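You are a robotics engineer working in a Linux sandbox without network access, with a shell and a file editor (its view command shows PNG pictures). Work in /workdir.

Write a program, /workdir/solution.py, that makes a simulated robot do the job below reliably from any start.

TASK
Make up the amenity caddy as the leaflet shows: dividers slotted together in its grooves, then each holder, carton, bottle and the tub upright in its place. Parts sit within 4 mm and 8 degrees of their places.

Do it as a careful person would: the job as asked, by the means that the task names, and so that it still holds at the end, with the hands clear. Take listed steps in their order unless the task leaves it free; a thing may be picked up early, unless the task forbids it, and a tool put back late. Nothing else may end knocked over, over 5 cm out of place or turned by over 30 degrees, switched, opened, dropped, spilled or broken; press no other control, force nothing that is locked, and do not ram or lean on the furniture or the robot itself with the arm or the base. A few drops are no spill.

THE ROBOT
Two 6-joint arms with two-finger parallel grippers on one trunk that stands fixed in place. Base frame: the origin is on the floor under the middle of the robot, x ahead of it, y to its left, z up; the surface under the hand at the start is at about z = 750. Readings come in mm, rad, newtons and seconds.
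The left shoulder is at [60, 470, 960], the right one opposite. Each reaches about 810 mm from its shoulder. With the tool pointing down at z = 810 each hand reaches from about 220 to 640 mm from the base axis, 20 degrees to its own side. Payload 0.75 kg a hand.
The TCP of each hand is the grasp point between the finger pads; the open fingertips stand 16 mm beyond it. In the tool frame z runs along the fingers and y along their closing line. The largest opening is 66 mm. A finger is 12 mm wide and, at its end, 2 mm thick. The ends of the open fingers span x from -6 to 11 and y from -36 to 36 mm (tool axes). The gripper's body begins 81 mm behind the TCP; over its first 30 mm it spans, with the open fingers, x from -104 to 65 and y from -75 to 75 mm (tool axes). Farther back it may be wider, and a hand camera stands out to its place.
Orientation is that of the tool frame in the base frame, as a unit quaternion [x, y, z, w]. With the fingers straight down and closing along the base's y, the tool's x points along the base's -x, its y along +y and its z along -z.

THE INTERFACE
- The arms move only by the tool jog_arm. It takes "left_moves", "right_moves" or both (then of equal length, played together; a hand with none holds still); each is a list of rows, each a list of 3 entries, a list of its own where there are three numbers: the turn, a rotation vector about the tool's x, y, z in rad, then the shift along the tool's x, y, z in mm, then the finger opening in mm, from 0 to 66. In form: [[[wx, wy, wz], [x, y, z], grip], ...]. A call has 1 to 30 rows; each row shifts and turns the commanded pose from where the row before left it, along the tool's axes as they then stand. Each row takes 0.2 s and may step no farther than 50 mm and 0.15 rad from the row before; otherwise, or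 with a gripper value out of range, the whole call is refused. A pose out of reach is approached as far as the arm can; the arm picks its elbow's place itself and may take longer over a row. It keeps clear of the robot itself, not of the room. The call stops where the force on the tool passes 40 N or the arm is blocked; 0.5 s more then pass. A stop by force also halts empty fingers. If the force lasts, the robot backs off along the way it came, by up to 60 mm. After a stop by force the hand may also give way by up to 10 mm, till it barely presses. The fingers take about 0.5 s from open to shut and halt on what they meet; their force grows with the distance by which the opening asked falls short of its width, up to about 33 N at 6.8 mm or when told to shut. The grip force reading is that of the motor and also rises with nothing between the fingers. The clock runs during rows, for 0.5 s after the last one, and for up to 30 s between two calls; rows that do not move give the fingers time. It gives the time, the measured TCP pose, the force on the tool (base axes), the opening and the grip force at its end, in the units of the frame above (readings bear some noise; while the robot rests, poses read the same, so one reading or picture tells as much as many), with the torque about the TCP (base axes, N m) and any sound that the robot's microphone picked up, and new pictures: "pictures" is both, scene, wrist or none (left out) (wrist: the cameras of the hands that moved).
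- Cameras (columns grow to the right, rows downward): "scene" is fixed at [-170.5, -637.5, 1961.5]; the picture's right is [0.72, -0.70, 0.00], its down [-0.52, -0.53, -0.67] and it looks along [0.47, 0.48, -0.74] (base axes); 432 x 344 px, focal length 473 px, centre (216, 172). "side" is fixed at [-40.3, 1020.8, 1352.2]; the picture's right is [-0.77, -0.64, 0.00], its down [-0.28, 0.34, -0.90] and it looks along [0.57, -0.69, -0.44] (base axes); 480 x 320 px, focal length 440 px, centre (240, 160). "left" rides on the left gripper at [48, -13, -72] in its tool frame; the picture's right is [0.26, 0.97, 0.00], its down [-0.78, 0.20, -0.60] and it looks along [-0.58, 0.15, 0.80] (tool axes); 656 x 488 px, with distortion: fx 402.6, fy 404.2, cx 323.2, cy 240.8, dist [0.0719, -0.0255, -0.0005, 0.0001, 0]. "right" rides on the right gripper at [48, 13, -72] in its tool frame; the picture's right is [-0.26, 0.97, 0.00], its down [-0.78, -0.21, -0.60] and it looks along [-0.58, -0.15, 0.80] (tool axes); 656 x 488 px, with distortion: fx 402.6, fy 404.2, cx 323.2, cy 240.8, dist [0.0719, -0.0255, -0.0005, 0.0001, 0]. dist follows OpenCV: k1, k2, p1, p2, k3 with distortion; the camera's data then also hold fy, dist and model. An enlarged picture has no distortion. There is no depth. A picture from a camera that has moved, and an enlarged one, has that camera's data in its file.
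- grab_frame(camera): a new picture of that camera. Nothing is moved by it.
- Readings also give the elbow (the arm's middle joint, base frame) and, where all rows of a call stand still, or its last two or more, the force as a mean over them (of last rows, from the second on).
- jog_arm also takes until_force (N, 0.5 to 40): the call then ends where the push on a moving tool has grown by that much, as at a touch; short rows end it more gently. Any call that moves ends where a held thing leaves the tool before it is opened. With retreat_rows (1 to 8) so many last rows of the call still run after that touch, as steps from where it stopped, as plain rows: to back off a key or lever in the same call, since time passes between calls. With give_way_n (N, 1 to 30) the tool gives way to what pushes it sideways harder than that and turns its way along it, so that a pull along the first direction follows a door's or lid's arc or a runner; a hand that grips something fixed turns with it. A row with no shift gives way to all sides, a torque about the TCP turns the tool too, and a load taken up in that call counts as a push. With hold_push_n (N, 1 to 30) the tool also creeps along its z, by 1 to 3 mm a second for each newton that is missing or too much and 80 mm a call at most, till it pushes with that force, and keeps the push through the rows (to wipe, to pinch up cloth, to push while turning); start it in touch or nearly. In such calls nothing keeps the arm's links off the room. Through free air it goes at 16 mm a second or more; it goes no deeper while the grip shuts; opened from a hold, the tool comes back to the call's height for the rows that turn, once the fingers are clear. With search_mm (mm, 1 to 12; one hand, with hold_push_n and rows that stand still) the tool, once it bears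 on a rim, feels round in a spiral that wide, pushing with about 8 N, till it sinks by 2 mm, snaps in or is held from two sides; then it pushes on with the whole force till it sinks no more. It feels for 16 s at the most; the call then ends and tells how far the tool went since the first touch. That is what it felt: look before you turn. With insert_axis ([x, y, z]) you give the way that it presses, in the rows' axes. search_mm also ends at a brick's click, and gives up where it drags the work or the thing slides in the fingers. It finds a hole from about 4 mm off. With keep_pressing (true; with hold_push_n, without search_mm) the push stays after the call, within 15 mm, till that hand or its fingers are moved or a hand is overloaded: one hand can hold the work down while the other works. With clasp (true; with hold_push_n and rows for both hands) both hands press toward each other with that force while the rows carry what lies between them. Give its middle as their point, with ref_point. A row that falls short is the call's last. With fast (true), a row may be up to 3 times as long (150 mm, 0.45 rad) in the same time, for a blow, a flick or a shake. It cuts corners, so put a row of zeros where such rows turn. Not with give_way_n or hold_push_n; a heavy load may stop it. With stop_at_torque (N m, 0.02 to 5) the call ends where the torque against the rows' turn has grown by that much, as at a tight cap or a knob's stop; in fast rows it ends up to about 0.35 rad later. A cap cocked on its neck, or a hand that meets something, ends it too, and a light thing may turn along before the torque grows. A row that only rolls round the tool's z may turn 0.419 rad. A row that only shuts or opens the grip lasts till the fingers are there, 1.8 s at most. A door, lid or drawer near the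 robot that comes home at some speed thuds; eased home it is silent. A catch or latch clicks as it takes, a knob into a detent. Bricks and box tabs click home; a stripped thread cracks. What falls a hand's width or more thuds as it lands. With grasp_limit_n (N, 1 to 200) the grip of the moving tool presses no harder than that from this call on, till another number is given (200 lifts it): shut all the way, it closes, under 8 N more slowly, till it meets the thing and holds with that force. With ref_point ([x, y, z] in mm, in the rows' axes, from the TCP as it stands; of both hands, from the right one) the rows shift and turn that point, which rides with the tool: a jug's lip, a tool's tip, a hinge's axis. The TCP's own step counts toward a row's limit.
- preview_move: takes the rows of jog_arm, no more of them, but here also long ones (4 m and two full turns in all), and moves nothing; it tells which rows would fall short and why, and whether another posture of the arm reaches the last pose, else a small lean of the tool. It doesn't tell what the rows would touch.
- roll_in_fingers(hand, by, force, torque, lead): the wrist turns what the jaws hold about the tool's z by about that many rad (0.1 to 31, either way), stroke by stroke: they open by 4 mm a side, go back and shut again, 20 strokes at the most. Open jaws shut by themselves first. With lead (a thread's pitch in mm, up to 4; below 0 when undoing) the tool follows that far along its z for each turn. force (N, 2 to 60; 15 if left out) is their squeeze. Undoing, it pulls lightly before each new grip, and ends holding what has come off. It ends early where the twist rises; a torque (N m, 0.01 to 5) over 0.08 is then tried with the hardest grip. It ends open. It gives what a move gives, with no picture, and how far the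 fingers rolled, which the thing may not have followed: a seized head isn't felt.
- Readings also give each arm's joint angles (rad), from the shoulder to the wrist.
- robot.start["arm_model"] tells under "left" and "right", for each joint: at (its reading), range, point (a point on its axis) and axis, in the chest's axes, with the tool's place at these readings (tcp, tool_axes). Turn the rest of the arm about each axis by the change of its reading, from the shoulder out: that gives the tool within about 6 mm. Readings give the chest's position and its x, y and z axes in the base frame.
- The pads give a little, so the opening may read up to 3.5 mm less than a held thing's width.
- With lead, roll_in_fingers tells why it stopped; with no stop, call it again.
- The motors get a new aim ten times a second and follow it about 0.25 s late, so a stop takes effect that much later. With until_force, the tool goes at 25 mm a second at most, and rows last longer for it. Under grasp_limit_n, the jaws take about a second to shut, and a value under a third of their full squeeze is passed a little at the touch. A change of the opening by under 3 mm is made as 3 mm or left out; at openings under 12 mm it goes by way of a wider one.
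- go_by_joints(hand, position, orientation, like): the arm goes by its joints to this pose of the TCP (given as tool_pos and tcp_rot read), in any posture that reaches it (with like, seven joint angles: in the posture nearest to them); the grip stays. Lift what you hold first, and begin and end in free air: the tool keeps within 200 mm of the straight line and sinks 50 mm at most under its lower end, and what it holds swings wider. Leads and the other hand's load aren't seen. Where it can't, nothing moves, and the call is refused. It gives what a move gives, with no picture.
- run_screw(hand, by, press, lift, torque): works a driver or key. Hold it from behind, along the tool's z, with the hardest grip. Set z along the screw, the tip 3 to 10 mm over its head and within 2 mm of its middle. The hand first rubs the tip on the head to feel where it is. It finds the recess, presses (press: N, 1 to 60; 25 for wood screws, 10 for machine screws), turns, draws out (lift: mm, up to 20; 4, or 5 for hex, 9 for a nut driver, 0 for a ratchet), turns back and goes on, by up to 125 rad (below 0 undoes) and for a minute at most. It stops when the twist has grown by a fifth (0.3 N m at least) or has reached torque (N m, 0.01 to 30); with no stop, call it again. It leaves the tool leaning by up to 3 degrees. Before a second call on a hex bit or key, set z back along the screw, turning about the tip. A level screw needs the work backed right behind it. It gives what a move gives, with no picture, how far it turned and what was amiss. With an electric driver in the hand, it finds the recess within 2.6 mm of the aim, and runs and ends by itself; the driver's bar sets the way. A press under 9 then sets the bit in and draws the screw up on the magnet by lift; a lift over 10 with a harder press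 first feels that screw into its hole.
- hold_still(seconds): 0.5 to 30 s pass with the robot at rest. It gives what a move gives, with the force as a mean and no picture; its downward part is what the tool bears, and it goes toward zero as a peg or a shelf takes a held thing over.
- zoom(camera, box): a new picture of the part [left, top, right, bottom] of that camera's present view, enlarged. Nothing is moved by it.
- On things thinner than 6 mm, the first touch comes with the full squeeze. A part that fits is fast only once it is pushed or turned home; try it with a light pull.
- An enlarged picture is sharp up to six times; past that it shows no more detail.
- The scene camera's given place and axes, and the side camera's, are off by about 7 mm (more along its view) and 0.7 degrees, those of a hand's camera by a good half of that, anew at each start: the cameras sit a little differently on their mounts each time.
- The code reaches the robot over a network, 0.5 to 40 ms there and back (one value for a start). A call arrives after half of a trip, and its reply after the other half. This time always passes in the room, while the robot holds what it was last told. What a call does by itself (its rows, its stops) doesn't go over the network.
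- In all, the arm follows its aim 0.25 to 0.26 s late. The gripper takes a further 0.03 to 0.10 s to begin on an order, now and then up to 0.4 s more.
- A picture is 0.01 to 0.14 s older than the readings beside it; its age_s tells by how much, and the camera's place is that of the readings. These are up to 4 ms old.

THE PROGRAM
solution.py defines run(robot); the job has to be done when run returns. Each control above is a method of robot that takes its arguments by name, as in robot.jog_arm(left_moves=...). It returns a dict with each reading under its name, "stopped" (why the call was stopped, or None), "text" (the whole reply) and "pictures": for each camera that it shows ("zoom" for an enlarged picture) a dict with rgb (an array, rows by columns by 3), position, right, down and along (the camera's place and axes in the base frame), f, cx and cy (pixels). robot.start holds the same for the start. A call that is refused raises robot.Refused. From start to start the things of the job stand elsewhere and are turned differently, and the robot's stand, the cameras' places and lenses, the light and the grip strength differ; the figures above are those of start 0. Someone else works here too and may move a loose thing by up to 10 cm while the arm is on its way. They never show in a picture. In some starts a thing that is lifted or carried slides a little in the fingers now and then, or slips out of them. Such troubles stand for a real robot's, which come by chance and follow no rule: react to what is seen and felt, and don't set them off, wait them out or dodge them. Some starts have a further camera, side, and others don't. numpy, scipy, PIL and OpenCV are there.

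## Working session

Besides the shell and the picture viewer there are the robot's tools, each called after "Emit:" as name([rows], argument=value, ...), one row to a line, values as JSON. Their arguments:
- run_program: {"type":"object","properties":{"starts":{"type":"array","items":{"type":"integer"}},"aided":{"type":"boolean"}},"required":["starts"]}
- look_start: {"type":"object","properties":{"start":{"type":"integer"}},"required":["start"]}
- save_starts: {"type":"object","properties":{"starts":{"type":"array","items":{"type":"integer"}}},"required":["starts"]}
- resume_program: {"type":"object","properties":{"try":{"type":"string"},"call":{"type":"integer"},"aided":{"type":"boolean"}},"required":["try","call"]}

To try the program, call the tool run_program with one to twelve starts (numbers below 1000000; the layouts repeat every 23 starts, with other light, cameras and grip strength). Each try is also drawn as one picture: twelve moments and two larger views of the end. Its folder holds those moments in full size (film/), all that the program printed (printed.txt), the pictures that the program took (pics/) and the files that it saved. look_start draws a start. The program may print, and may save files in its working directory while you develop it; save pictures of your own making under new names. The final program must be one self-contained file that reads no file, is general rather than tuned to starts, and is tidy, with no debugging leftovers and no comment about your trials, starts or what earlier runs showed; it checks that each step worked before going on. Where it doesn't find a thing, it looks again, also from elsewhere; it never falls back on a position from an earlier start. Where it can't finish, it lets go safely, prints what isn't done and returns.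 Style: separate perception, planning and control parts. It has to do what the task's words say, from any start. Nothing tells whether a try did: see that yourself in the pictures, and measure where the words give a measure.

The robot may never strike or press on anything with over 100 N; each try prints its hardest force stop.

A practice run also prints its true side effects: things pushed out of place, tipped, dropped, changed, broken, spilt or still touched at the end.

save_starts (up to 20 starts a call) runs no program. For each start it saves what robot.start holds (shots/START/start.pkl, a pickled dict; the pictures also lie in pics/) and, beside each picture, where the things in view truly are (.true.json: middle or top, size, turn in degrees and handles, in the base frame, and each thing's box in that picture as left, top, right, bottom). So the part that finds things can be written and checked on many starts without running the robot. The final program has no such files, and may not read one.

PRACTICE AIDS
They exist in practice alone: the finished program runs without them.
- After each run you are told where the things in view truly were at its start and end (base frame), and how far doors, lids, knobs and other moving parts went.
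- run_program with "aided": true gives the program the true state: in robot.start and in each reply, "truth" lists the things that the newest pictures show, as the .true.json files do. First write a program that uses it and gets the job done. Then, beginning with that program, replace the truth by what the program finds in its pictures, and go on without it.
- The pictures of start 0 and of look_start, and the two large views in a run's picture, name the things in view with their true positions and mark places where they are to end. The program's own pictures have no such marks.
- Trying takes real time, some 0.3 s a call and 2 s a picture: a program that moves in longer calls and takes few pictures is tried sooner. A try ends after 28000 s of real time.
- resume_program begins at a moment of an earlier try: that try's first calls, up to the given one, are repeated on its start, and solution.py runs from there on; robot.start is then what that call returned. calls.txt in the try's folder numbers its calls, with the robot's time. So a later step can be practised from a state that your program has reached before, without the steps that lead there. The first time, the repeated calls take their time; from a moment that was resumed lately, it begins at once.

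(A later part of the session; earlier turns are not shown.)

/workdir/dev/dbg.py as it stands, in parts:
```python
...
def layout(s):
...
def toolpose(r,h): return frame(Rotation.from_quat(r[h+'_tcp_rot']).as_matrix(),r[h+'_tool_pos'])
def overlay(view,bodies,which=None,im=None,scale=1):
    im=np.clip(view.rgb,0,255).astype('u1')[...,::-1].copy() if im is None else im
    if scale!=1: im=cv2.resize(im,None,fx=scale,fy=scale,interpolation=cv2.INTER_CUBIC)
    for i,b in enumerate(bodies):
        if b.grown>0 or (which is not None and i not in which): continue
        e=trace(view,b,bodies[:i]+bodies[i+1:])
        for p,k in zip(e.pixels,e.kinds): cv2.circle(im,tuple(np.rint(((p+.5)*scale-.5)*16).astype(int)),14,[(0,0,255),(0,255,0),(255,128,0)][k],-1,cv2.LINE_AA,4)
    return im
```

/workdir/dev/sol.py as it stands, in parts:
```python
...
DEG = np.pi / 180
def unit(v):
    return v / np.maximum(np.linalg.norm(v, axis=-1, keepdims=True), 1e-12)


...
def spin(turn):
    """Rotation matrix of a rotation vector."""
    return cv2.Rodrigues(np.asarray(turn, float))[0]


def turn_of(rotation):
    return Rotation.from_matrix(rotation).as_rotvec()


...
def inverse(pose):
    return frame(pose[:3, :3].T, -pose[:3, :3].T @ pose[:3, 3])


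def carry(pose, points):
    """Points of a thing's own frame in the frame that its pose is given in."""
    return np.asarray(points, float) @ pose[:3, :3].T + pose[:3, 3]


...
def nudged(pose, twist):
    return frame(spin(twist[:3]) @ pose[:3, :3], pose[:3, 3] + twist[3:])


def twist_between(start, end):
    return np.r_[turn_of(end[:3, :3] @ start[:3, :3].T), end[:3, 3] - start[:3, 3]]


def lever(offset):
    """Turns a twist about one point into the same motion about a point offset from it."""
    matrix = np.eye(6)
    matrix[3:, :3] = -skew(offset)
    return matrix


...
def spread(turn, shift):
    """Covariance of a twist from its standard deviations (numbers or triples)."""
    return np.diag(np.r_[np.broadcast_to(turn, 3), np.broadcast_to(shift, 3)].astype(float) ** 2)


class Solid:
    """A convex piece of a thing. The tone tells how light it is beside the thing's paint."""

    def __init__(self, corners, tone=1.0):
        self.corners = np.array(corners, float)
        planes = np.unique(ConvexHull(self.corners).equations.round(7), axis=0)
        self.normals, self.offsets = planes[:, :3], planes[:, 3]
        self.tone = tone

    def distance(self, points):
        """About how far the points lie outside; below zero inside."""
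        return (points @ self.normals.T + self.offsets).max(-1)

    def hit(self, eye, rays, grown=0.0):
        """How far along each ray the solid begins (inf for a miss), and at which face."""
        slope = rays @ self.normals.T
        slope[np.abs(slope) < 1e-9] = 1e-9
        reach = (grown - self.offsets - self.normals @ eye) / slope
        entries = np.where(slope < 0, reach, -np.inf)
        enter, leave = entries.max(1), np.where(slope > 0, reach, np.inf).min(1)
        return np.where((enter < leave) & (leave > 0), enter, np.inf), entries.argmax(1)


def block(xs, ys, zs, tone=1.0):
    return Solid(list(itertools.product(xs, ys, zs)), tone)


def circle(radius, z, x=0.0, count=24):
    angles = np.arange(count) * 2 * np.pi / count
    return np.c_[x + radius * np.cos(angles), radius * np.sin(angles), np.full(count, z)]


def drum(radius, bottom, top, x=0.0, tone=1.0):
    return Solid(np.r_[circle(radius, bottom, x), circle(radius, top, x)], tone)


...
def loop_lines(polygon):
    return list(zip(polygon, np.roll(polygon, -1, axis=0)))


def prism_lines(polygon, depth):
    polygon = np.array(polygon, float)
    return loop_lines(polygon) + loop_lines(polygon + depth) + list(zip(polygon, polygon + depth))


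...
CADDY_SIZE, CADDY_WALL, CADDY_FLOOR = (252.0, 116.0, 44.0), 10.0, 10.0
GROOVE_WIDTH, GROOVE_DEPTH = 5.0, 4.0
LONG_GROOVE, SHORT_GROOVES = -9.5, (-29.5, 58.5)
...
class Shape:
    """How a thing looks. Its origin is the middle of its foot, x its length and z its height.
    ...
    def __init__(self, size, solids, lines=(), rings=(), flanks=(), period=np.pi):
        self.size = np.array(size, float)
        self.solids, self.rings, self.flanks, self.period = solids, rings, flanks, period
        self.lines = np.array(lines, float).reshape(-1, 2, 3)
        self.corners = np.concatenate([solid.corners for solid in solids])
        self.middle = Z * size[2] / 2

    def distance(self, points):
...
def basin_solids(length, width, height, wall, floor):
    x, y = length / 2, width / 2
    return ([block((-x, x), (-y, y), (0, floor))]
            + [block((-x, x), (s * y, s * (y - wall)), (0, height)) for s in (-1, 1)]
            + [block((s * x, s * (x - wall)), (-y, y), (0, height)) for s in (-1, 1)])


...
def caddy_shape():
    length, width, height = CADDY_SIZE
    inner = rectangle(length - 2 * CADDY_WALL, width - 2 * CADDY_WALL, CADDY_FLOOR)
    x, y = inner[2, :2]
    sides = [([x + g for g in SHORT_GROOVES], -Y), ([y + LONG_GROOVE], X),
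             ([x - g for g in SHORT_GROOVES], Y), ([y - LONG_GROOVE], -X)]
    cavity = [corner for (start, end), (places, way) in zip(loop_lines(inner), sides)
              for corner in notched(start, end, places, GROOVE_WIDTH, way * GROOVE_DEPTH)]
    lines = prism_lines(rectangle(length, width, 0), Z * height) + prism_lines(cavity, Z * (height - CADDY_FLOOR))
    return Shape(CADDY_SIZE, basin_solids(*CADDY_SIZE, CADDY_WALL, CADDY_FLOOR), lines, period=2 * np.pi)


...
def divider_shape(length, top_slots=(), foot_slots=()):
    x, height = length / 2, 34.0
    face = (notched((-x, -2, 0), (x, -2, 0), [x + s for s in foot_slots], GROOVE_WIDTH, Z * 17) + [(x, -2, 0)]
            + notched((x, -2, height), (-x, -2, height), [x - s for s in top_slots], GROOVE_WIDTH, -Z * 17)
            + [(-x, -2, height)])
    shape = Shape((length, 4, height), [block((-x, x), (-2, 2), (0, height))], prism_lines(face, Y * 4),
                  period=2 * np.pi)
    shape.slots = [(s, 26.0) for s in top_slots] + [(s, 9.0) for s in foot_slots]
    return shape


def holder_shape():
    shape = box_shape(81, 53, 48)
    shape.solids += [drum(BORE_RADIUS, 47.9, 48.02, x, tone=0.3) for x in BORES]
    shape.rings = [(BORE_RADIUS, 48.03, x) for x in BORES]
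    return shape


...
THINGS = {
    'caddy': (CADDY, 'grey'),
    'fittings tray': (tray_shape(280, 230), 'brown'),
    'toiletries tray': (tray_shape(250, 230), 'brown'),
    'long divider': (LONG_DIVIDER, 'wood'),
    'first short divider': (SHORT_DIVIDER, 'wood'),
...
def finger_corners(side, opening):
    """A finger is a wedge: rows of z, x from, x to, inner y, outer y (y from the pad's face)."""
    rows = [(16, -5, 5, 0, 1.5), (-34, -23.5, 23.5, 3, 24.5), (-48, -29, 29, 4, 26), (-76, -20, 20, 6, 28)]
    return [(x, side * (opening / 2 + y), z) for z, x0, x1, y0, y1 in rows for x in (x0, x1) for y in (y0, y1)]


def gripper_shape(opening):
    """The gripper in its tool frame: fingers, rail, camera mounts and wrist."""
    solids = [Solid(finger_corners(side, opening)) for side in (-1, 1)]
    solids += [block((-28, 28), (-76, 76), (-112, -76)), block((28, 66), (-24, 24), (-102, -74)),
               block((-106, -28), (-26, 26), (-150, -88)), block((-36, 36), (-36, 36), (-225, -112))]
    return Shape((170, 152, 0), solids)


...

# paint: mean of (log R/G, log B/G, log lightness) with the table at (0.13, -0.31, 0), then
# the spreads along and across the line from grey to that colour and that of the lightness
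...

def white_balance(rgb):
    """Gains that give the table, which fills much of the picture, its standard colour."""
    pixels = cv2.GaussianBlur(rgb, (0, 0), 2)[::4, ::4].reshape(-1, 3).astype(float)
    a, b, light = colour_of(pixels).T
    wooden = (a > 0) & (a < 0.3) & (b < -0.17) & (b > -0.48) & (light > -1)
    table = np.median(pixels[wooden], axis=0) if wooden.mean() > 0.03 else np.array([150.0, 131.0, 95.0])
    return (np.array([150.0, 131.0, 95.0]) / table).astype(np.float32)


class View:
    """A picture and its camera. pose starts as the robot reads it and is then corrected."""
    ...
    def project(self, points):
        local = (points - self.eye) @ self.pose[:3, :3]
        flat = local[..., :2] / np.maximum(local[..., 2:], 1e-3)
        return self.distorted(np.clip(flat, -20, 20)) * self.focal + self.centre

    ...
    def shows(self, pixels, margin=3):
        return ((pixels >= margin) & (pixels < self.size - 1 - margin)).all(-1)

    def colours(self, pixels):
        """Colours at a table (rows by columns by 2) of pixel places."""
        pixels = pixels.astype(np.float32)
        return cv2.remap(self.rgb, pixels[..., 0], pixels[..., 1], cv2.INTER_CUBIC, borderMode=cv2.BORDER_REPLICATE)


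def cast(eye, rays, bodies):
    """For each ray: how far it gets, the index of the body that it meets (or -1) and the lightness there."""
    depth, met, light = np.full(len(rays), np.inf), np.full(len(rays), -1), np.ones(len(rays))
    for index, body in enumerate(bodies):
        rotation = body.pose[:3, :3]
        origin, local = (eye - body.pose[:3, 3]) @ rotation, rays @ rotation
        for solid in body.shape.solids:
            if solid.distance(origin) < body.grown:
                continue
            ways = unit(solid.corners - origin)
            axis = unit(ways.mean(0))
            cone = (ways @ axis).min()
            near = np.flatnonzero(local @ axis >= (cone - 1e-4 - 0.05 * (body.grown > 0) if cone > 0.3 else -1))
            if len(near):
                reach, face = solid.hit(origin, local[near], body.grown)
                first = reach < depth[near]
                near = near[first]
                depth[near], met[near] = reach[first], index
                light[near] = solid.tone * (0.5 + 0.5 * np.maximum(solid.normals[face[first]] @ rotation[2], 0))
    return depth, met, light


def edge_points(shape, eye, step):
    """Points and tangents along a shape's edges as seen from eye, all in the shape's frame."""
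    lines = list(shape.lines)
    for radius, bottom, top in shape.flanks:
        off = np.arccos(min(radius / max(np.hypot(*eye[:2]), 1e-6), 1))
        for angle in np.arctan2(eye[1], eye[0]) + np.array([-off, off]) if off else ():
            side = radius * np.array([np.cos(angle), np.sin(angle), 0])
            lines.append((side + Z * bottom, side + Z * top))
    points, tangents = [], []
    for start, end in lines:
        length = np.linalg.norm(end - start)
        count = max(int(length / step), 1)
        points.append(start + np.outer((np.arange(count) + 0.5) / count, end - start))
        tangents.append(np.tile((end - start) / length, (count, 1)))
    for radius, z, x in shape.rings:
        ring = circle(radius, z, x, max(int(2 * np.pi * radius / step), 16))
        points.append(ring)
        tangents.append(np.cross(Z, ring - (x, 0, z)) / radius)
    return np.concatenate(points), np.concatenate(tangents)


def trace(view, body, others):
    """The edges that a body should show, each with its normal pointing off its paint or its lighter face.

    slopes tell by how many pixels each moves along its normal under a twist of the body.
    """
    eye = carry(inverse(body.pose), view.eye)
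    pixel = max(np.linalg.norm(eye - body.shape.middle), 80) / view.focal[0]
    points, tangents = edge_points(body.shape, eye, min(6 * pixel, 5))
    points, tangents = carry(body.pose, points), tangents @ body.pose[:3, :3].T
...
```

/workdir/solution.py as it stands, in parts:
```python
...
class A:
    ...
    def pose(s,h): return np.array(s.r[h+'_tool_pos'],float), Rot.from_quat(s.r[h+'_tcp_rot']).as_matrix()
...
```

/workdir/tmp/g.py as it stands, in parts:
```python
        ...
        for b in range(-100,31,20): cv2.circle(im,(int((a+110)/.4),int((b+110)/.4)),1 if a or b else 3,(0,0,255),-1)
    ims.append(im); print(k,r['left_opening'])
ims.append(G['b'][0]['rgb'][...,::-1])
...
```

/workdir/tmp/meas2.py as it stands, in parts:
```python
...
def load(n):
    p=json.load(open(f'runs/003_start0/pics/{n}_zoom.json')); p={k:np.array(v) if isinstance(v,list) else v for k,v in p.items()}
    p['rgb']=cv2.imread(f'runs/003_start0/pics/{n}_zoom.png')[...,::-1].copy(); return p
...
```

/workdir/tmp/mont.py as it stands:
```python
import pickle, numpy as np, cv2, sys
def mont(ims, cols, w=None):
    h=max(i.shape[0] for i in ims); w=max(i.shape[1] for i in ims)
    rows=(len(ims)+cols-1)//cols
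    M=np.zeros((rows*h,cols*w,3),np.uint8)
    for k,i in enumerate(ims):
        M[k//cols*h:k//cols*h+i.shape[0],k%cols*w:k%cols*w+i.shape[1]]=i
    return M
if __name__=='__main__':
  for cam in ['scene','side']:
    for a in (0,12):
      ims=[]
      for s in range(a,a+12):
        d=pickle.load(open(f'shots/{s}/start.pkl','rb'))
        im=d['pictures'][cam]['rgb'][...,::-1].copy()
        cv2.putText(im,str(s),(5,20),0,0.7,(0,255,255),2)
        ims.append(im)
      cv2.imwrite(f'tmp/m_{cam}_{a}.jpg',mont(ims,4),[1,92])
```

```bash
cd /workdir; python - <<'E'
import re
a=open('src/a_head.py').read()
a=a.replace('''    """A convex piece of a thing. The tone tells how light it is beside the thing's paint."""

    def __init__(self, corners, tone=1.0):''','''    """A convex piece of a thing; it may have a paint of its own."""

    def __init__(self, corners, paint=None):''').replace("self.tone = tone","self.paint = paint")
a=a.replace("def block(xs, ys, zs, tone=1.0):","def block(xs, ys, zs, paint=None):").replace("zs)), tone)","zs)), paint)")
a=a.replace("x=0.0, tone=1.0):","x=0.0, paint=None):").replace("x)], tone)","x)], paint)")
open('src/a_head.py','w').write(a)
b=open('src/b_models.py').read()
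b=b.replace('''    return Shape(CADDY_SIZE, basin_solids(*CADDY_SIZE, CADDY_WALL, CADDY_FLOOR), lines, period=2 * np.pi)''',
'''    solids, tall = basin_solids(*CADDY_SIZE, CADDY_WALL, CADDY_FLOOR), (CADDY_FLOOR, height + 0.02)
    wide, deep = np.array([-0.5, 0.5]) * GROOVE_WIDTH, np.array([-0.02, GROOVE_DEPTH])
    for side in (-1, 1):
        solids.append(block(side * (x + deep), LONG_GROOVE + wide, tall, 'groove'))
        solids += [block(place + wide, side * (y + deep), tall, 'groove') for place in SHORT_GROOVES]
    solids.append(block((-47, 47), (-width / 2 - 0.02, -width / 2), (12, 32), 'label'))
    lines += loop_lines(np.array([(u, -width / 2, z) for u, z in ((-47, 12), (47, 12), (47, 32), (-47, 32))]))
    return Shape(CADDY_SIZE, solids, lines, period=2 * np.pi)''')
b=b.replace('''    shape = Shape((length, 4, height), [block((-x, x), (-2, 2), (0, height))], prism_lines(face, Y * 4),
                  period=2 * np.pi)
    shape.slots = [(s, 26.0) for s in top_slots] + [(s, 9.0) for s in foot_slots]
    return shape
''','''    cuts = [-x] + [s + side * GROOVE_WIDTH / 2 for s in (*top_slots, *foot_slots) for side in (-1, 1)] + [x]
    solids = [block(xs, (-2, 2), (0, height)) for xs in zip(cuts[::2], cuts[1::2])]
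    solids.append(block((-x, x), (-2, 2), (0, 17) if top_slots else (17, height)))
    return Shape((length, 4, height), solids, prism_lines(face, Y * 4), period=2 * np.pi)
''')
b=b.replace("x, tone=0.3)","x, 'bore')")
open('src/b_models.py','w').write(b)
c=open('src/c_vision.py').read()
i=c.index('# paint: mean of'); j=c.index('def white_balance')
c=c[:i]+'''# A colour is (log R/G, log B/G, log lightness) in a picture balanced on the table.
# paint: the mean colour and its spread, first on faces that look up, then on the sides
PAINTS = {
    'table': [(0.135, -0.30, -0.10), (0.025, 0.04, 0.28), (0.135, -0.30, -0.10), (0.025, 0.04, 0.28)],
    'wood': [(0.155, -0.38, 0.18), (0.025, 0.04, 0.16), (0.20, -0.46, -0.67), (0.035, 0.055, 0.32)],
    'bore': [(0.24, -0.54, -1.00), (0.04, 0.08, 0.25), (0.24, -0.54, -1.00), (0.04, 0.08, 0.25)],
    'grey': [(-0.04, -0.02, 0.06), (0.025, 0.03, 0.17), (-0.02, -0.09, -0.63), (0.07, 0.10, 0.26)],
    'groove': [(-0.08, -0.02, -1.10), (0.07, 0.07, 0.45), (-0.08, -0.02, -1.40), (0.07, 0.07, 0.45)],
    'label': [(0.22, -0.80, -0.50), (0.05, 0.14, 0.25), (0.22, -0.80, -0.50), (0.05, 0.14, 0.25)],
    'brown': [(0.17, -0.13, -0.85), (0.04, 0.055, 0.27), (0.22, -0.24, -1.20), (0.045, 0.07, 0.30)],
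    'black': [(0.02, -0.05, -1.40), (0.10, 0.12, 0.35), (0.05, -0.10, -1.70), (0.10, 0.15, 0.35)],
    'white': [(0.02, -0.07, 0.43), (0.025, 0.03, 0.13), (0.03, -0.06, -0.14), (0.045, 0.05, 0.29)],
    'yellow': [(0.15, -0.85, 0.24), (0.025, 0.08, 0.14), (0.19, -1.05, -0.42), (0.035, 0.11, 0.33)],
    'orange': [(0.57, -0.80, -0.12), (0.04, 0.09, 0.15), (0.60, -1.05, -0.80), (0.06, 0.22, 0.33)],
    'pink': [(0.42, 0.11, 0.20), (0.03, 0.04, 0.14), (0.47, 0.13, -0.48), (0.06, 0.06, 0.32)],
    'purple': [(0.27, 0.47, 0.03), (0.03, 0.05, 0.15), (0.31, 0.39, -0.90), (0.08, 0.13, 0.35)],
    'blue': [(-0.37, 0.40, -0.12), (0.045, 0.045, 0.14), (-0.35, 0.37, -0.63), (0.09, 0.08, 0.26)],
    'teal': [(-0.63, -0.01, -0.37), (0.09, 0.035, 0.16), (-0.86, 0.02, -1.10), (0.19, 0.055, 0.31)],
    'green': [(-0.68, -0.43, -0.44), (0.05, 0.045, 0.14), (-0.80, -0.46, -1.05), (0.11, 0.08, 0.29)],
}
# Each paint has two rows in these tables: its top and its side.
TONE_OF = {paint: 2 * index for index, paint in enumerate(PAINTS)}
TONE_MEANS, TONE_SPREADS = np.array(list(PAINTS.values()), np.float32).reshape(-1, 2, 3).transpose(1, 0, 2)

Body = namedtuple('Body', 'shape paint pose grown')
Edges = namedtuple('Edges', 'pixels normals means spreads weights slopes')
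Sighting = namedtuple('Sighting', 'twist information quality count')


def colour_of(rgb):
    rgb = np.maximum(rgb, 0) + np.float32(4)
    logs = np.log(rgb)
    return np.stack([logs[..., 0] - logs[..., 1], logs[..., 2] - logs[..., 1], np.log(rgb.sum(-1) / 390)], -1)


def likeness(colours, mean, spreads):
    """Near 1 for colours within the spreads of the mean, falling toward 0 farther off."""
    return 1 / (1 + ((((colours - mean) / spreads) ** 2).sum(-1) / 14) ** 2)


'''+c[j:]
i=c.index('def cast(')
c=c[:i]+'''def cast(eye, rays, bodies):
    """For each ray: how far it gets, the index of the body that it meets (or -1) and the tone there."""
    depth, met = np.full(len(rays), np.inf), np.full(len(rays), -1)
    tones = np.full(len(rays), TONE_OF['table'])
    for index, body in enumerate(bodies):
        rotation = body.pose[:3, :3]
        origin, local = (eye - body.pose[:3, 3]) @ rotation, rays @ rotation
        toward = body.shape.centre - origin
        nearest = np.maximum(local @ toward, 0)
        near = np.flatnonzero(toward @ toward - nearest ** 2 < (body.shape.radius + body.grown) ** 2)
        for solid in body.shape.solids if len(near) else ():
            reach, face = solid.hit(origin, local[near], body.grown)
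            first = (reach < depth[near]) & (reach > 0)
            depth[near[first]], met[near[first]] = reach[first], index
            upward = solid.normals[face[first]] @ rotation[2] > 0.7
            tones[near[first]] = TONE_OF[solid.paint or body.paint] + ~upward
    return depth, met, tones


'''+c[c.index('def edge_points'):c.index('def trace(')]+'''def trace(view, body, others, pivot):
    """The edges that a body should show, with the colours to expect on its own side and beyond.

    slopes tell by how many pixels each moves along its normal under a twist about the pivot.
    """
    eye = carry(inverse(body.pose), view.eye)
    pixel = max(np.linalg.norm(eye - body.shape.centre), 80) / view.focal[0]
    points, tangents = edge_points(body.shape, eye, min(7 * pixel, 5))
    points, tangents = carry(body.pose, points), tangents @ body.pose[:3, :3].T
    pixels = view.project(points)
    inside = view.shows(pixels, 6)
    points, tangents, pixels = points[inside], tangents[inside], pixels[inside]
    gradient = np.stack([view.project(points + 0.01 * axis) - pixels for axis in np.eye(3)], -1) / 0.01
    along = np.einsum('nij,nj->ni', gradient, tangents)
    normals = unit(along[:, ::-1] * (1, -1))
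    bodies = [body] + others
    rays = np.concatenate([unit(points - view.eye)] + [view.rays(pixels + s * 2 * normals) for s in (-1, 1)])
    depth, met, tones = (a.reshape(3, -1) for a in cast(view.eye, rays, bodies))
    distance = np.linalg.norm(points - view.eye, axis=1)
    veiled = np.array([b.grown > 0 for b in bodies] + [False])[met[1:]] & (depth[1:] < distance + 25)
    keep = (depth[0] > distance - 0.3) & (met[1:] == 0).any(0) & ~veiled.any(0)
    keep &= np.linalg.norm(along, axis=1) * pixel > 0.2
    means, spreads = TONE_MEANS[tones[1:]], TONE_SPREADS[tones[1:]]
    means[..., 2] -= 0.22 * ((depth[1:] > distance + 10) & (met[1:] >= 0) & (tones[1:] % 2 == 0))
    flip = (met[2] == 0) & ((met[1] != 0) | (means[1, :, 2] > means[0, :, 2]))
    normals[flip] *= -1
    means[:, flip], spreads[:, flip] = means[::-1, flip], spreads[::-1, flip]
    difference = means[0] - means[1]
    weights = np.clip(np.linalg.norm(difference / np.hypot(*spreads), axis=1) / 2, 0.2, 1)
    spreads = np.sqrt(spreads ** 2 + (0.15 * difference) ** 2 + (0.01 * np.exp(-means[..., 2:])) ** 2)
    pull = np.einsum('ni,nij->nj', normals, gradient)
    slopes = np.c_[np.cross(points - pivot, pull), pull]
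    columns = pixels, normals, means.transpose(1, 0, 2), spreads.transpose(1, 0, 2), weights, slopes
    return Edges(*(column[keep] for column in columns))


def trace_group(view, group, others):
    """The edges of bodies that move as one, about the first one's origin."""
    traced = [trace(view, body, group[:index] + group[index + 1:] + others, group[0].pose[:3, 3])
              for index, body in enumerate(group)]
    return Edges(*(np.concatenate(column) for column in zip(*traced)))


def edge_evidence(view, edges, reach):
    """Across each edge, pixel by pixel within reach: how much it looks like that edge (0 to 1), and where exactly."""
    offsets = np.arange(-reach - 3, reach + 4)
    places = edges.pixels[:, None] + offsets[:, None] * edges.normals[:, None]
    along = (edges.normals[:, ::-1] * (1, -1))[:, None]
    rgb = np.mean([view.colours(places + s * along) for s in (-2, 0, 2)], axis=0)
    size = np.linalg.norm(gaussian_filter1d(rgb, 0.8, axis=1, order=1), axis=2)
    before, here, after = size[:, 2:-4], size[:, 3:-3], size[:, 4:-2]
    rows, columns = np.nonzero((here >= before) & (here > after) & view.shows(places[:, 3:-3]))
    inner = colour_of((rgb[rows, columns] + rgb[rows, columns + 1]) / 2)
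    outer = colour_of((rgb[rows, columns + 5] + rgb[rows, columns + 6]) / 2)
    means, spreads = edges.means[rows], edges.spreads[rows]
    expected = means[:, 0] - means[:, 1]
    way = expected / (spreads ** 2).sum(1)
    share = ((inner - outer) * way).sum(1) / ((expected * way).sum(1) + 1e-6)
    agreement = np.where(edges.weights[rows] > 0.25, np.clip(share / 0.45, 0.05, 1), 0.5)
    contrast = here[rows, columns] / (np.linalg.norm(rgb[rows, columns + 3], axis=1) + 40)
    strength = np.zeros(here.shape)
    strength[rows, columns] = (agreement * contrast ** 2 / (contrast ** 2 + 0.02 ** 2)
                               * (0.05 + 0.95 * likeness(inner, means[:, 0], spreads[:, 0]))
                               * (0.40 + 0.60 * likeness(outer, means[:, 1], spreads[:, 1])))
    bend = np.minimum(before - 2 * here + after, -1e-6)
    return strength, offsets[3:-3] + np.clip(0.5 * (before - after) / bend, -0.5, 0.5)


def best_guesses(edges, strength, places, covariance, slack, wanted, count=200):
    """Distinct twists that explain many edges, from guesses built by matching one edge after another."""
    rng = np.random.default_rng(0)
    slopes, reach = edges.slopes, strength.shape[1] // 2
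    twists, doubts = np.zeros((count, 6)), np.tile(covariance, (count, 1, 1))
    guesses, promise = np.arange(count), strength.max(1) ** 2 + 1e-6
    for _ in range(9):
        offered = rng.choice(len(slopes), (count, 8), p=promise / promise.sum())
        variances = ((slopes[offered] @ doubts) * slopes[offered]).sum(2)
        picked = offered[guesses, variances.argmax(1)]
        slope, variance = slopes[picked], variances.max(1) + slack ** 2
        misses = places[picked] - (slope * twists).sum(1)[:, None]
        odds = strength[picked] ** 2 * np.exp(-0.5 * misses ** 2 / variance[:, None])
        choice = (np.log(odds + 1e-30) + rng.gumbel(size=odds.shape)).argmax(1)
        lean = np.einsum('gij,gj->gi', doubts, slope) * (odds[guesses, choice] > 0.002)[:, None]
        twists += lean * (misses[guesses, choice] / variance)[:, None]
        doubts -= lean[:, :, None] * lean[:, None, :] / variance[:, None, None]
    twists[0] = 0
    tolerant = gaussian_filter1d(maximum_filter1d(strength, 2 * int(slack) + 1, axis=1), slack / 2, axis=1)
    moves = twists @ slopes.T
    scores = tolerant[np.arange(len(slopes)), np.clip(np.rint(moves).astype(int) + reach, 0, 2 * reach)].sum(1)
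    scores -= 0.5 * (np.linalg.solve(covariance, twists.T).T * twists).sum(1)
    chosen = []
    while len(chosen) < wanted and np.isfinite(scores.max()):
        chosen.append(twists[scores.argmax()])
        scores[np.abs(moves - moves[scores.argmax()]).max(1) < 2.5 * slack] = -np.inf
    return chosen


def polish(edges, strength, places, twist, mean, covariance, slack):
    """Robust least squares on the nearest good edges. Gives the twist, its information and each edge's match."""
    slopes, rows, prior = edges.slopes, np.arange(len(strength)), np.linalg.inv(covariance)
    for width in np.geomspace(2 * slack, 1.2, 7):
        misses = places - (slopes @ twist)[:, None]
        matches = strength * np.exp(-0.5 * (misses / width) ** 2)
        best = matches.argmax(1)
        match = matches[rows, best]
        weights = match / (1 + (misses[rows, best] / (0.6 * width)) ** 2)
        information = (slopes.T * weights) @ slopes
        twist = np.linalg.solve(information + prior, slopes.T @ (weights * places[rows, best]) + prior @ mean)
    return twist, information, match


def twisted(group, twist):
    motion = nudged(group[0].pose, twist) @ inverse(group[0].pose)
    return [body._replace(pose=motion @ body.pose) for body in group]


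def fits(view, group, others, covariance, start, doubt, wanted):
    """One round of fitting about a start: for each of some twists, its sighting and the doubt that is left."""
    edges = trace_group(view, twisted(group, start), others)
    if edges.weights.sum() < 8:
        return []
    sigma = np.sqrt(((edges.slopes @ doubt) * edges.slopes).sum(1).max())
    slack = float(np.clip(sigma / 6, 1, 3.5))
    strength, places = edge_evidence(view, edges, int(np.clip(3 * sigma + 3, 6, 90)))
    results = []
    for step in best_guesses(edges, strength, places, doubt, slack, wanted) if sigma > 1.5 else [np.zeros(6)]:
        step, information, match = polish(edges, strength, places, step, -start, covariance, slack)
        quality = edges.weights @ np.minimum(match / 0.5, 1) / edges.weights.sum()
        moved = np.abs(edges.slopes @ step).max()
        left = np.linalg.inv(np.linalg.inv(covariance) + information * 4 / len(match) / (1 + moved / 4) ** 2)
        twist = np.r_[turn_of(spin(step[:3]) @ spin(start[:3])), step[3:] + start[3:]]
        results.append((Sighting(twist, information, quality, edges.weights.sum()), left if moved > 1.5 else None))
    return results


def locate(view, group, others, covariance):
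    """The twist, within the covariance, that fits a group's edges to the picture. None if little of it can show."""
    covariance = covariance + spread(1e-4, 0.02)
    best, best_score = None, -np.inf
    for sighting, doubt in fits(view, group, others, covariance, np.zeros(6), covariance, 3):
        for _ in range(4):
            again = [] if doubt is None else fits(view, group, others, covariance, sighting.twist, doubt, 1)
            if again:
                sighting, doubt = again[0]
        score = sighting.quality - 0.3 * sighting.twist @ np.linalg.solve(covariance, sighting.twist) / sighting.count
        if score > best_score:
            best, best_score = sighting, score
        if best_score > 0.85:
            break
    return best
'''
open('src/c_vision.py','w').write(c)
b=open('src/b_models.py').read()
b=b.replace("        self.middle = Z * size[2] / 2\n","        self.centre = (self.corners.min(0) + self.corners.max(0)) / 2\n        self.radius = np.linalg.norm(self.corners - self.centre, axis=1).max()\n")
open('src/b_models.py','w').write(b)
d=open('dev/dbg.py').read()
d=d.replace("bodies[i+1:])","bodies[i+1:],np.zeros(3))").replace("zip(e.pixels,e.kinds)","zip(e.pixels,np.digitize(-e.weights,[-.9,-.3]))")
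open('dev/dbg.py','w').write(d)
E
cat > build.sh <<'E'
#!/bin/bash
# no args: only dev/sol.py ; "final": solution.py = sol ; files: solution.py = sol + files
cd /workdir; cat src/[a-z]_*.py > dev/sol.py
if [ "$1" = final ]; then cp dev/sol.py solution.py; elif [ -n "$1" ]; then cat dev/sol.py "$@" > solution.py; fi
E
./build.sh
cat > tmp/t3.py <<'E'
import sys; sys.path.insert(0,'dev')
from dbg import *
L=pickle.load(open(f'tmp/labels{sys.argv[1]}.pkl','rb'))
from collections import defaultdict
R=defaultdict(list)
for it in L:
    if it['q']<0.66 or it['n']<200: continue
    P=layout(it['s']); T=it['T']; Tt=nudged(T,it['err'])
    for anchor in('caddy','fittings tray','toiletries tray'):
        if anchor not in P: continue
        v=View(it['pic'],it['gains']); 
        bodies={n:Body(*THINGS[n],p,0) for n,p in P.items()}; g=Body(gripper_shape(66),'black',T,3)
        Lv=lever(P[anchor][:3,3]-T[:3,3]); C=Lv@spread(2.5*DEG,7)@Lv.T
        t=time.time(); m=locate(v,[bodies[anchor]],[b for n,b in bodies.items() if n!=anchor and 0]+[g],C); t=time.time()-t
        if m is None or m.count<100: continue
        want=T@inverse(Tt)@P[anchor]; got=nudged(P[anchor],m.twist)
        e=trace(v,bodies[anchor]._replace(pose=want),[g],want[:3,3]); d=np.abs(e.slopes@twist_between(want,got)).mean()
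        R[anchor].append((d,m.quality,t))
        if d>1.5: print(it['s'],it['h'],it['k'],anchor,f'd {d:.1f} q {m.quality:.2f} n {m.count:.0f}')
for k,x in R.items():
    x=np.array(x); print(k,len(x),'bad',(x[:,0]>1.5).sum(),'q',np.percentile(x[:,1],[5,50,95]),'t',x[:,2].mean())
E
export OMP_NUM_THREADS=1; (python tmp/t3.py 0 > tmp/l0.txt 2>&1 & python tmp/t3.py 1 > tmp/l1.txt 2>&1; wait); cat tmp/l0.txt tmp/l1.txt
```

```text
caddy 63 bad 0 q [0.76 0.87 0.94] t 0.08047022516765291
fittings tray 56 bad 0 q [0.66 0.84 0.95] t 0.06577679940632411
toiletries tray 12 bad 0 q [0.54 0.77 0.99] t 0.06684871514638265
3 right 3 caddy d 1.8 q 0.62 n 440
3 right 3 fittings tray d 11.8 q 0.25 n 188
caddy 26 bad 1 q [0.65 0.82 0.94] t 0.10370375559880184
toiletries tray 42 bad 0 q [0.34 0.77 0.85] t 0.07850581691378639
fittings tray 9 bad 1 q [0.27 0.65 0.86] t 0.08092308044433594
```

```bash
cd /workdir; cat > tmp/t4.py <<'E'
import sys; sys.path.insert(0,'dev')
from dbg import *
ims=[]
for s,h in((4,'left'),(4,'right')):
    r=pickle.load(open(f'shots/{s}/start.pkl','rb')); p=r['pictures'][h]
    v=View(p,np.ones(3,'f')); T=toolpose(r,h)
    im=(255*(p['rgb']/255.)**0.55).astype('u1')[...,::-1].copy(); im=cv2.resize(im,None,fx=1.5,fy=1.5,interpolation=cv2.INTER_CUBIC)
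    for side in(-1,1):
        c=np.array(finger_corners(side,66),float); px=(v.project(carry(T,c))+.5)*1.5-.5
        for i in range(4):
            cv2.circle(im,tuple(px[i].astype(int)),2,(0,0,255),-1); cv2.line(im,tuple(px[i].astype(int)),tuple(px[i+4].astype(int)),(0,255,0),1)
    ims.append(im)
cv2.imwrite('tmp/a.jpg',mont(ims,2),[1,90])
G=pickle.load(open('runs/007_start0/geo.pkl','rb')); print(type(G),len(G)); print(G.keys() if isinstance(G,dict) else [list(g.keys())[:5] if isinstance(g,dict) else type(g) for g in G])
E
python tmp/t4.py; ls runs/007_start0/pics | grep png | tr '\n' ' '
```

```text
<class 'dict'> 15
dict_keys(['g66', 'g52', 'g32', 'g4', 'gy', 'l0', 'l1', 'l2', 'r0', 'rz0', 'rz1', 'rz2', 'rz3', 'b', 'r1'])
000_left.png 000_right.png 000_scene.png 000_side.png 003_zoom.png 006_zoom.png 008_zoom.png 010_zoom.png 013_zoom.png 014_left.png 015_left.png 017_left.png 019_right.png 021_zoom.png 022_zoom.png 023_zoom.png 024_zoom.png 025_zoom.png 027_right.png 
```

View /workdir/tmp/a.jpg

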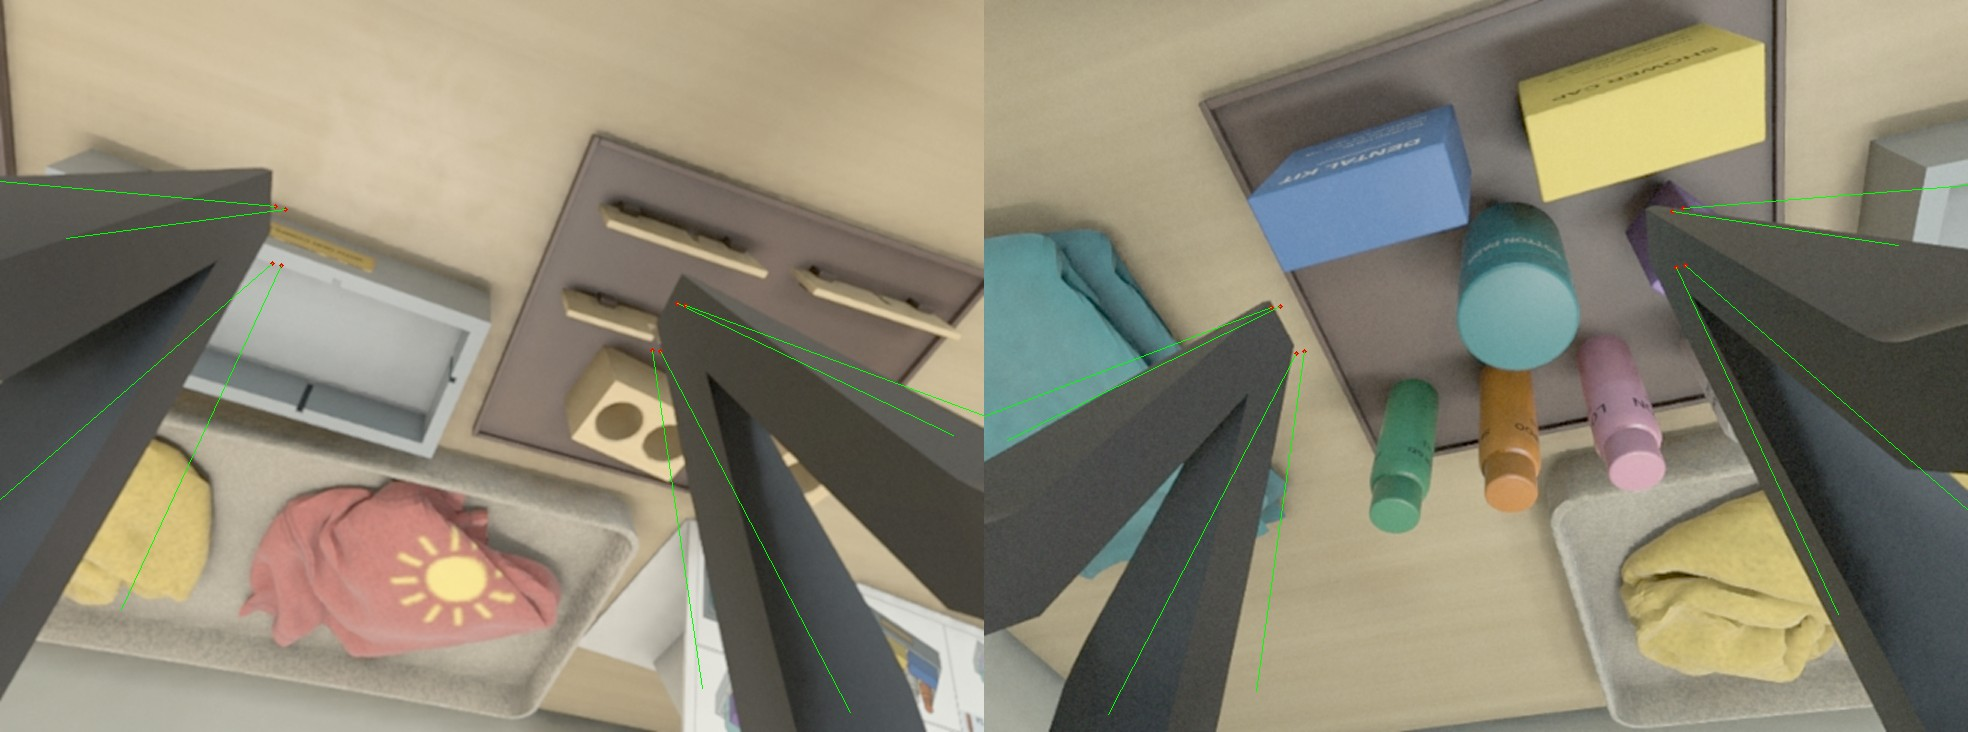

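```bash
cd /workdir; cat > tmp/fing.py <<'E'
import sys; sys.path.insert(0,'dev')
from dbg import *
from scipy.optimize import least_squares
def corners(p,side,op):
    a0,a1,b0,b1,c0,c1,d0,d1,z=p
    return np.array([(x,side*(op/2+y),z) for x in(a0,a1) for y in(b0,b1)]+[(x,side*(op/2+y),-24) for x in(c0,c1) for y in(d0,d1)])
def shape(p,op):
    sol=[];lines=[]
    for side in(-1,1):
        c=corners(p,side,op); sol.append(Solid(c))
        lines+=[(c[i],c[i]+(c[i+4]-c[i])*.8) for i in range(4)]+[(c[0],c[2]),(c[1],c[3]),(c[0],c[1]),(c[2],c[3])]
    return Shape((0,0,0),sol,lines)
V=[]
for s in range(40):
    r=pickle.load(open(f'shots/{s}/start.pkl','rb'))
    for h in('left','right'):
        v=View(r['pictures'][h],white_balance(r['pictures'][h]['rgb'])); v.pose=inverse(toolpose(r,h))@v.pose; V.append((v,r[h+'_opening']))
p=np.array([-5,5,0,2,-17,20,0,19,16.])
import sol
ep=sol.edge_points
sol.edge_points=lambda sh,eye,step: ep(sh,eye,0.7)
for it in range(5):
    obs=[]
    for v,op in V:
        b=Body(shape(p,op),'black',np.eye(4),0); L=lever(-v.eye); C=L@spread(.5*DEG,3)@L.T
        m=locate(v,[b],[],C); pose=nudged(np.eye(4),m.twist)
        e=trace(v,b._replace(pose=pose),[],np.zeros(3)); st,pl=edge_evidence(v,e,10 if it<3 else 4)
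        k=(st*np.exp(-.5*(pl/(8 if it<3 else 2))**2)).argmax(1); rr=np.arange(len(k)); ok=(st[rr,k]>.3)&(e.weights>.9)&(e.means[:,1,2]>-.5)
        px=e.pixels[ok]+pl[rr,k][ok,None]*e.normals[ok]
        ray=v.rays(px)@v.pose[:3,:3]; obs.append((v,op,ray[:,:2]/ray[:,2:],m.twist,m.quality))
    def res1(p,o,tw):
        v,op,fl,_,_=o; D=[]
        for side in(-1,1):
            c=carry(inverse(v.pose)@nudged(np.eye(4),tw),corners(p,side,op)); eq=ConvexHull(c[:,:2]/c[:,2:]).equations
            D.append((fl@eq[:,:2].T+eq[:,2]).max(1))
        d=np.minimum(*D)*400; d=d/np.sqrt(np.sqrt(1+d*d))*.5
        t=lever(v.eye)@tw
        return np.r_[d,t[:3]/(.4*DEG),t[3:]/2.5]
    A=np.zeros((9,9)); g=np.zeros(9); tws=[]; rms=[]
    for o in obs:
        tw=least_squares(lambda t:res1(p,o,t),o[3],x_scale=[.01]*3+[1]*3,max_nfev=10).x; r0=res1(p,o,tw); tws.append(lever(o[0].eye)@tw); rms.append(np.median(np.abs(r0[:-6]))*2)
        Jp=np.array([(res1(p+1e-4*e,o,tw)-r0)/1e-4 for e in np.eye(9)]).T; Jt=np.array([(res1(p,o,tw+1e-6*e)-r0)/1e-6 for e in np.eye(6)]).T
        Jp=Jp-Jt@np.linalg.lstsq(Jt,Jp,rcond=None)[0]; A+=Jp.T@Jp; g+=Jp.T@r0
    W=np.diag([.01,.01,.01,1,.01,.01,.01,.01,.01]); p=p-np.linalg.solve(A+W,g); tws=np.array(tws)
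    print(p,'q',np.percentile([o[4] for o in obs],[5,50]),'res',np.median(rms),'mean',tws.mean(0)*np.r_[[57]*3,[1]*3],'sd',tws.std(0)*np.r_[[57]*3,[1]*3])
print(np.sqrt(np.diag(np.linalg.inv(A+W))))
ims=[]
for v,op,fl,tw,q in sorted(obs,key=lambda o:o[4])[:3]+obs[:3]: ims.append(overlay(v,[Body(shape(p,op),'black',nudged(np.eye(4),tw),0)]))
cv2.imwrite('tmp/a.jpg',mont(ims,3),[1,90])
E
time python tmp/fing.py
```

```text
[ 1.86 11.26 -2.33 -3.28 -9.68 24.77  0.7  -4.93  9.2 ] q [0.26 0.36] res 1.2830073486362372 mean [ 0.17 -0.09 -0.17  4.12  0.03 -2.36] sd [0.52 0.63 0.86 3.18 2.89 4.12]
[ 6.86 14.99 -4.67 -4.98 -5.25 25.21 -9.38 -3.8   2.71] q [0.23 0.41] res 1.23343860168976 mean [ 0.14  0.52 -0.18  0.87 -0.2  -3.34] sd [0.43 0.56 0.7  2.74 3.01 4.3 ]
[  9.37  17.21  -5.41  -6.32   5.75  24.42 -11.48  -3.74  -2.87] q [0.38 0.64] res 0.4693548207068296 mean [ 0.16  0.27 -0.29  0.19 -0.08 -2.2 ] sd [0.4  0.38 0.72 3.03 2.72 4.48]
[  8.48  15.09  -4.26  -5.38   5.73  22.64 -11.39  -0.42   0.61] q [0.51 0.7 ] res 0.28546875191641735 mean [ 0.    0.11  0.   -1.06  0.06  0.68] sd [0.14 0.23 0.31 2.62 3.48 3.06]
[  8.48  14.17  -3.43  -4.62   5.73  21.11 -11.1    3.53   2.32] q [0.46 0.65] res 0.21917545979851638 mean [ 0.    0.13  0.01 -0.21  0.01 -0.36] sd [0.15 0.24 0.33 2.5  3.33 2.87]
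[10.    0.72  0.57  0.55 10.    0.38  0.23  0.83  1.46]
real	0m57.988s
user	0m57.694s
sys	0m0.424s
```

View /workdir/tmp/a.jpg

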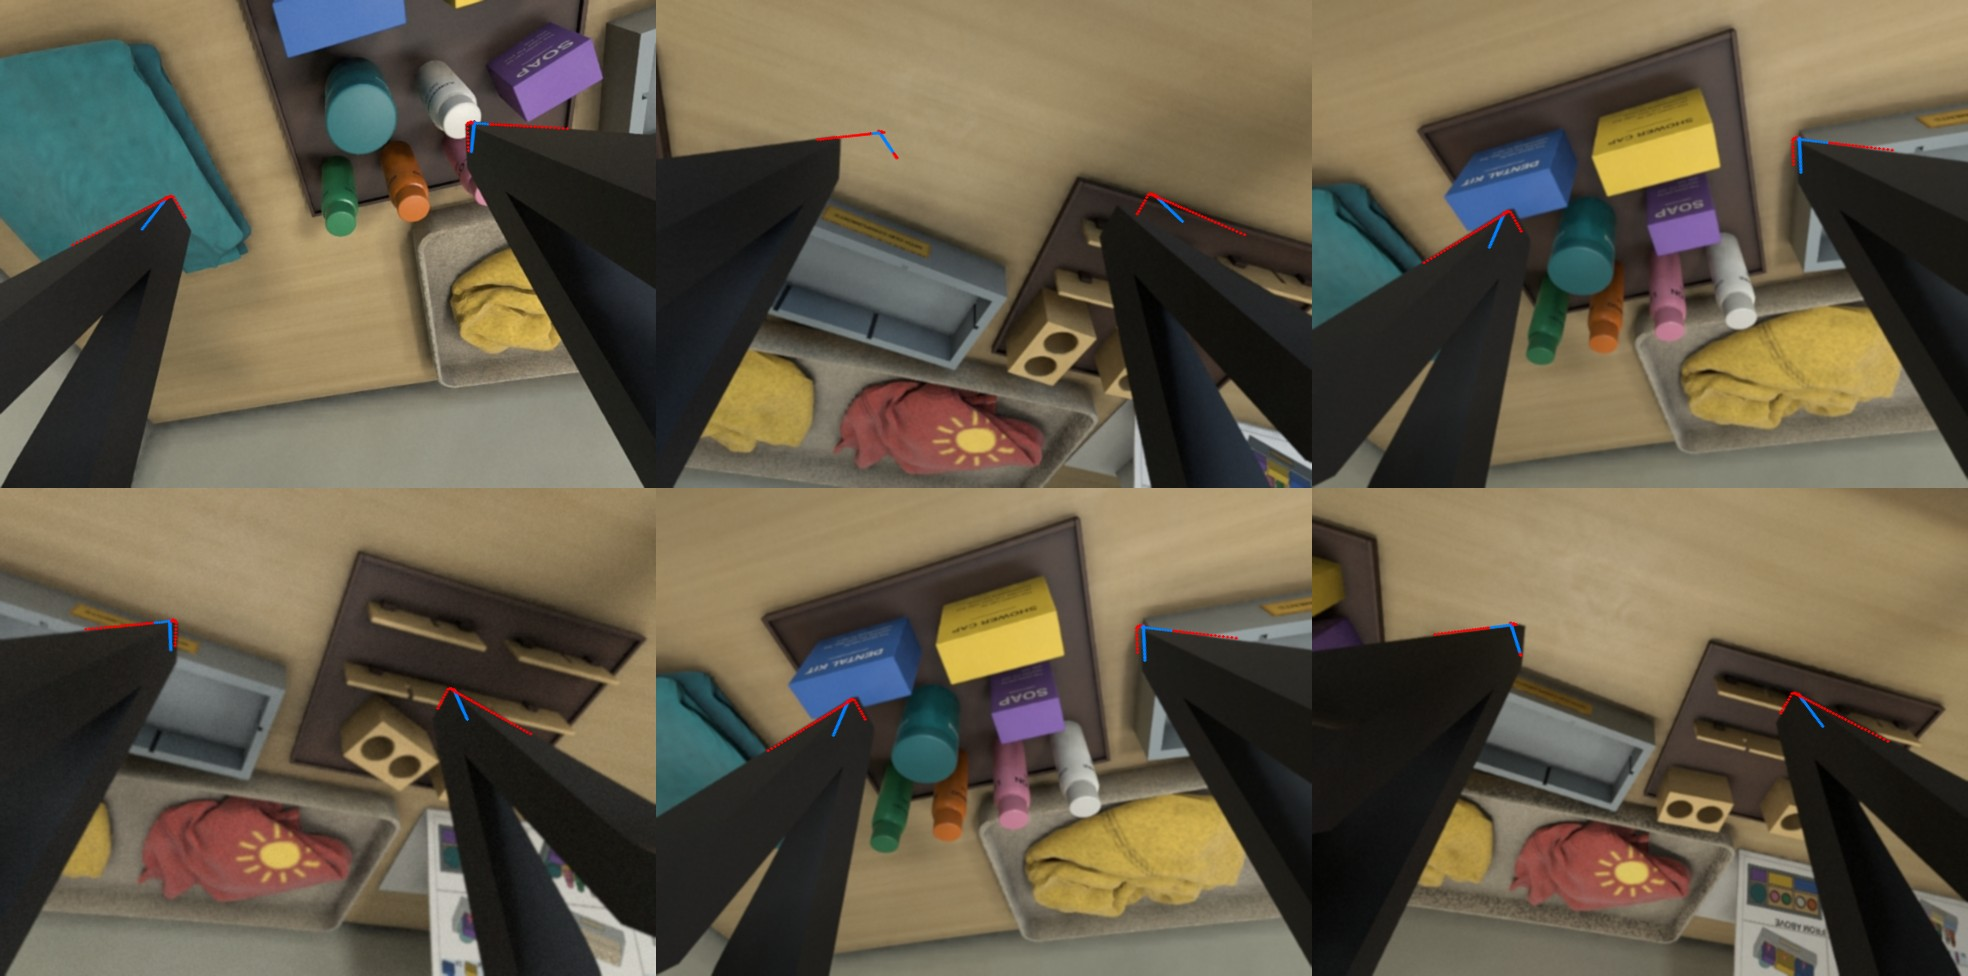

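```bash
cd /workdir; sed -i 's/\*\.8) for i in range(4)\]+\[(c\[0\],c\[2\]),(c\[1\],c\[3\]),(c\[0\],c\[1\]),(c\[2\],c\[3\])\]/*.5) for i in (0,2,3)]+[(c[0],c[2])]/; s/W=np.diag(.*); p=p-np.linalg.solve(A+W,g)/W=np.diag([1,1,1,1,.2,.2,1,.2,1e3]); p=p-np.linalg.solve(A+W,g+W@(p-p0))/; s/^p=np.array.*/p0=p=np.array([-6,6,0,2,-20,20,0,20,16.])/; s/    obs=\[\]/    obs=[];allq=[]/; s/m=locate(v,\[b\],\[\],C); pose/m=locate(v,[b],[],C); allq.append(m.quality)\n        if m.quality<.5: continue\n        pose/; s/print(p,/print(len(obs),p,/' tmp/fing.py; time python tmp/fing.py
```

```text
2 [ -5.81   6.52  -0.8    1.33 -19.44  22.44   2.11  19.96  16.  ] q [0.57 0.59] res 0.643796606003229 mean [ 0.59 -0.27 -1.66  4.62  0.76  2.69] sd [0.18 0.22 0.2  2.01 0.2  7.6 ]
21 [ -4.15   8.41  -0.11   0.5  -17.91  23.91   3.4   22.37  16.  ] q [0.52 0.55] res 0.5933888290601775 mean [ 0.08  0.09 -0.28  4.4  -1.35 -2.17] sd [0.3  0.33 0.54 3.39 3.36 5.73]
27 [ -4.19   7.97   0.07  -0.72 -18.53  23.53   3.87  19.87  16.  ] q [0.5  0.55] res 0.5629804806653975 mean [ 0.07  0.01 -0.29  1.16 -0.93 -1.06] sd [0.36 0.31 0.76 3.13 3.09 5.43]
23 [ -6.     8.57  -0.91   0.38 -20.    24.06   0.    19.17  16.  ] q [0.51 0.55] res 0.7268746278463545 mean [ 0.05  0.06 -0.16  1.34  0.5   0.46] sd [0.24 0.22 0.76 2.25 2.53 1.03]
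7 [ -6.54   9.24  -0.18   1.1  -18.29  24.67   1.78  19.65  16.  ] q [0.5  0.52] res 0.4143672841244779 mean [ 0.35  0.08 -0.75  5.11 -0.12 -1.58] sd [0.42 0.29 0.79 2.91 2.81 6.92]
[0.61 0.56 0.3  0.91 1.35 0.58 0.69 2.21 0.03]
real	0m50.899s
user	0m50.414s
sys	0m0.354s
```

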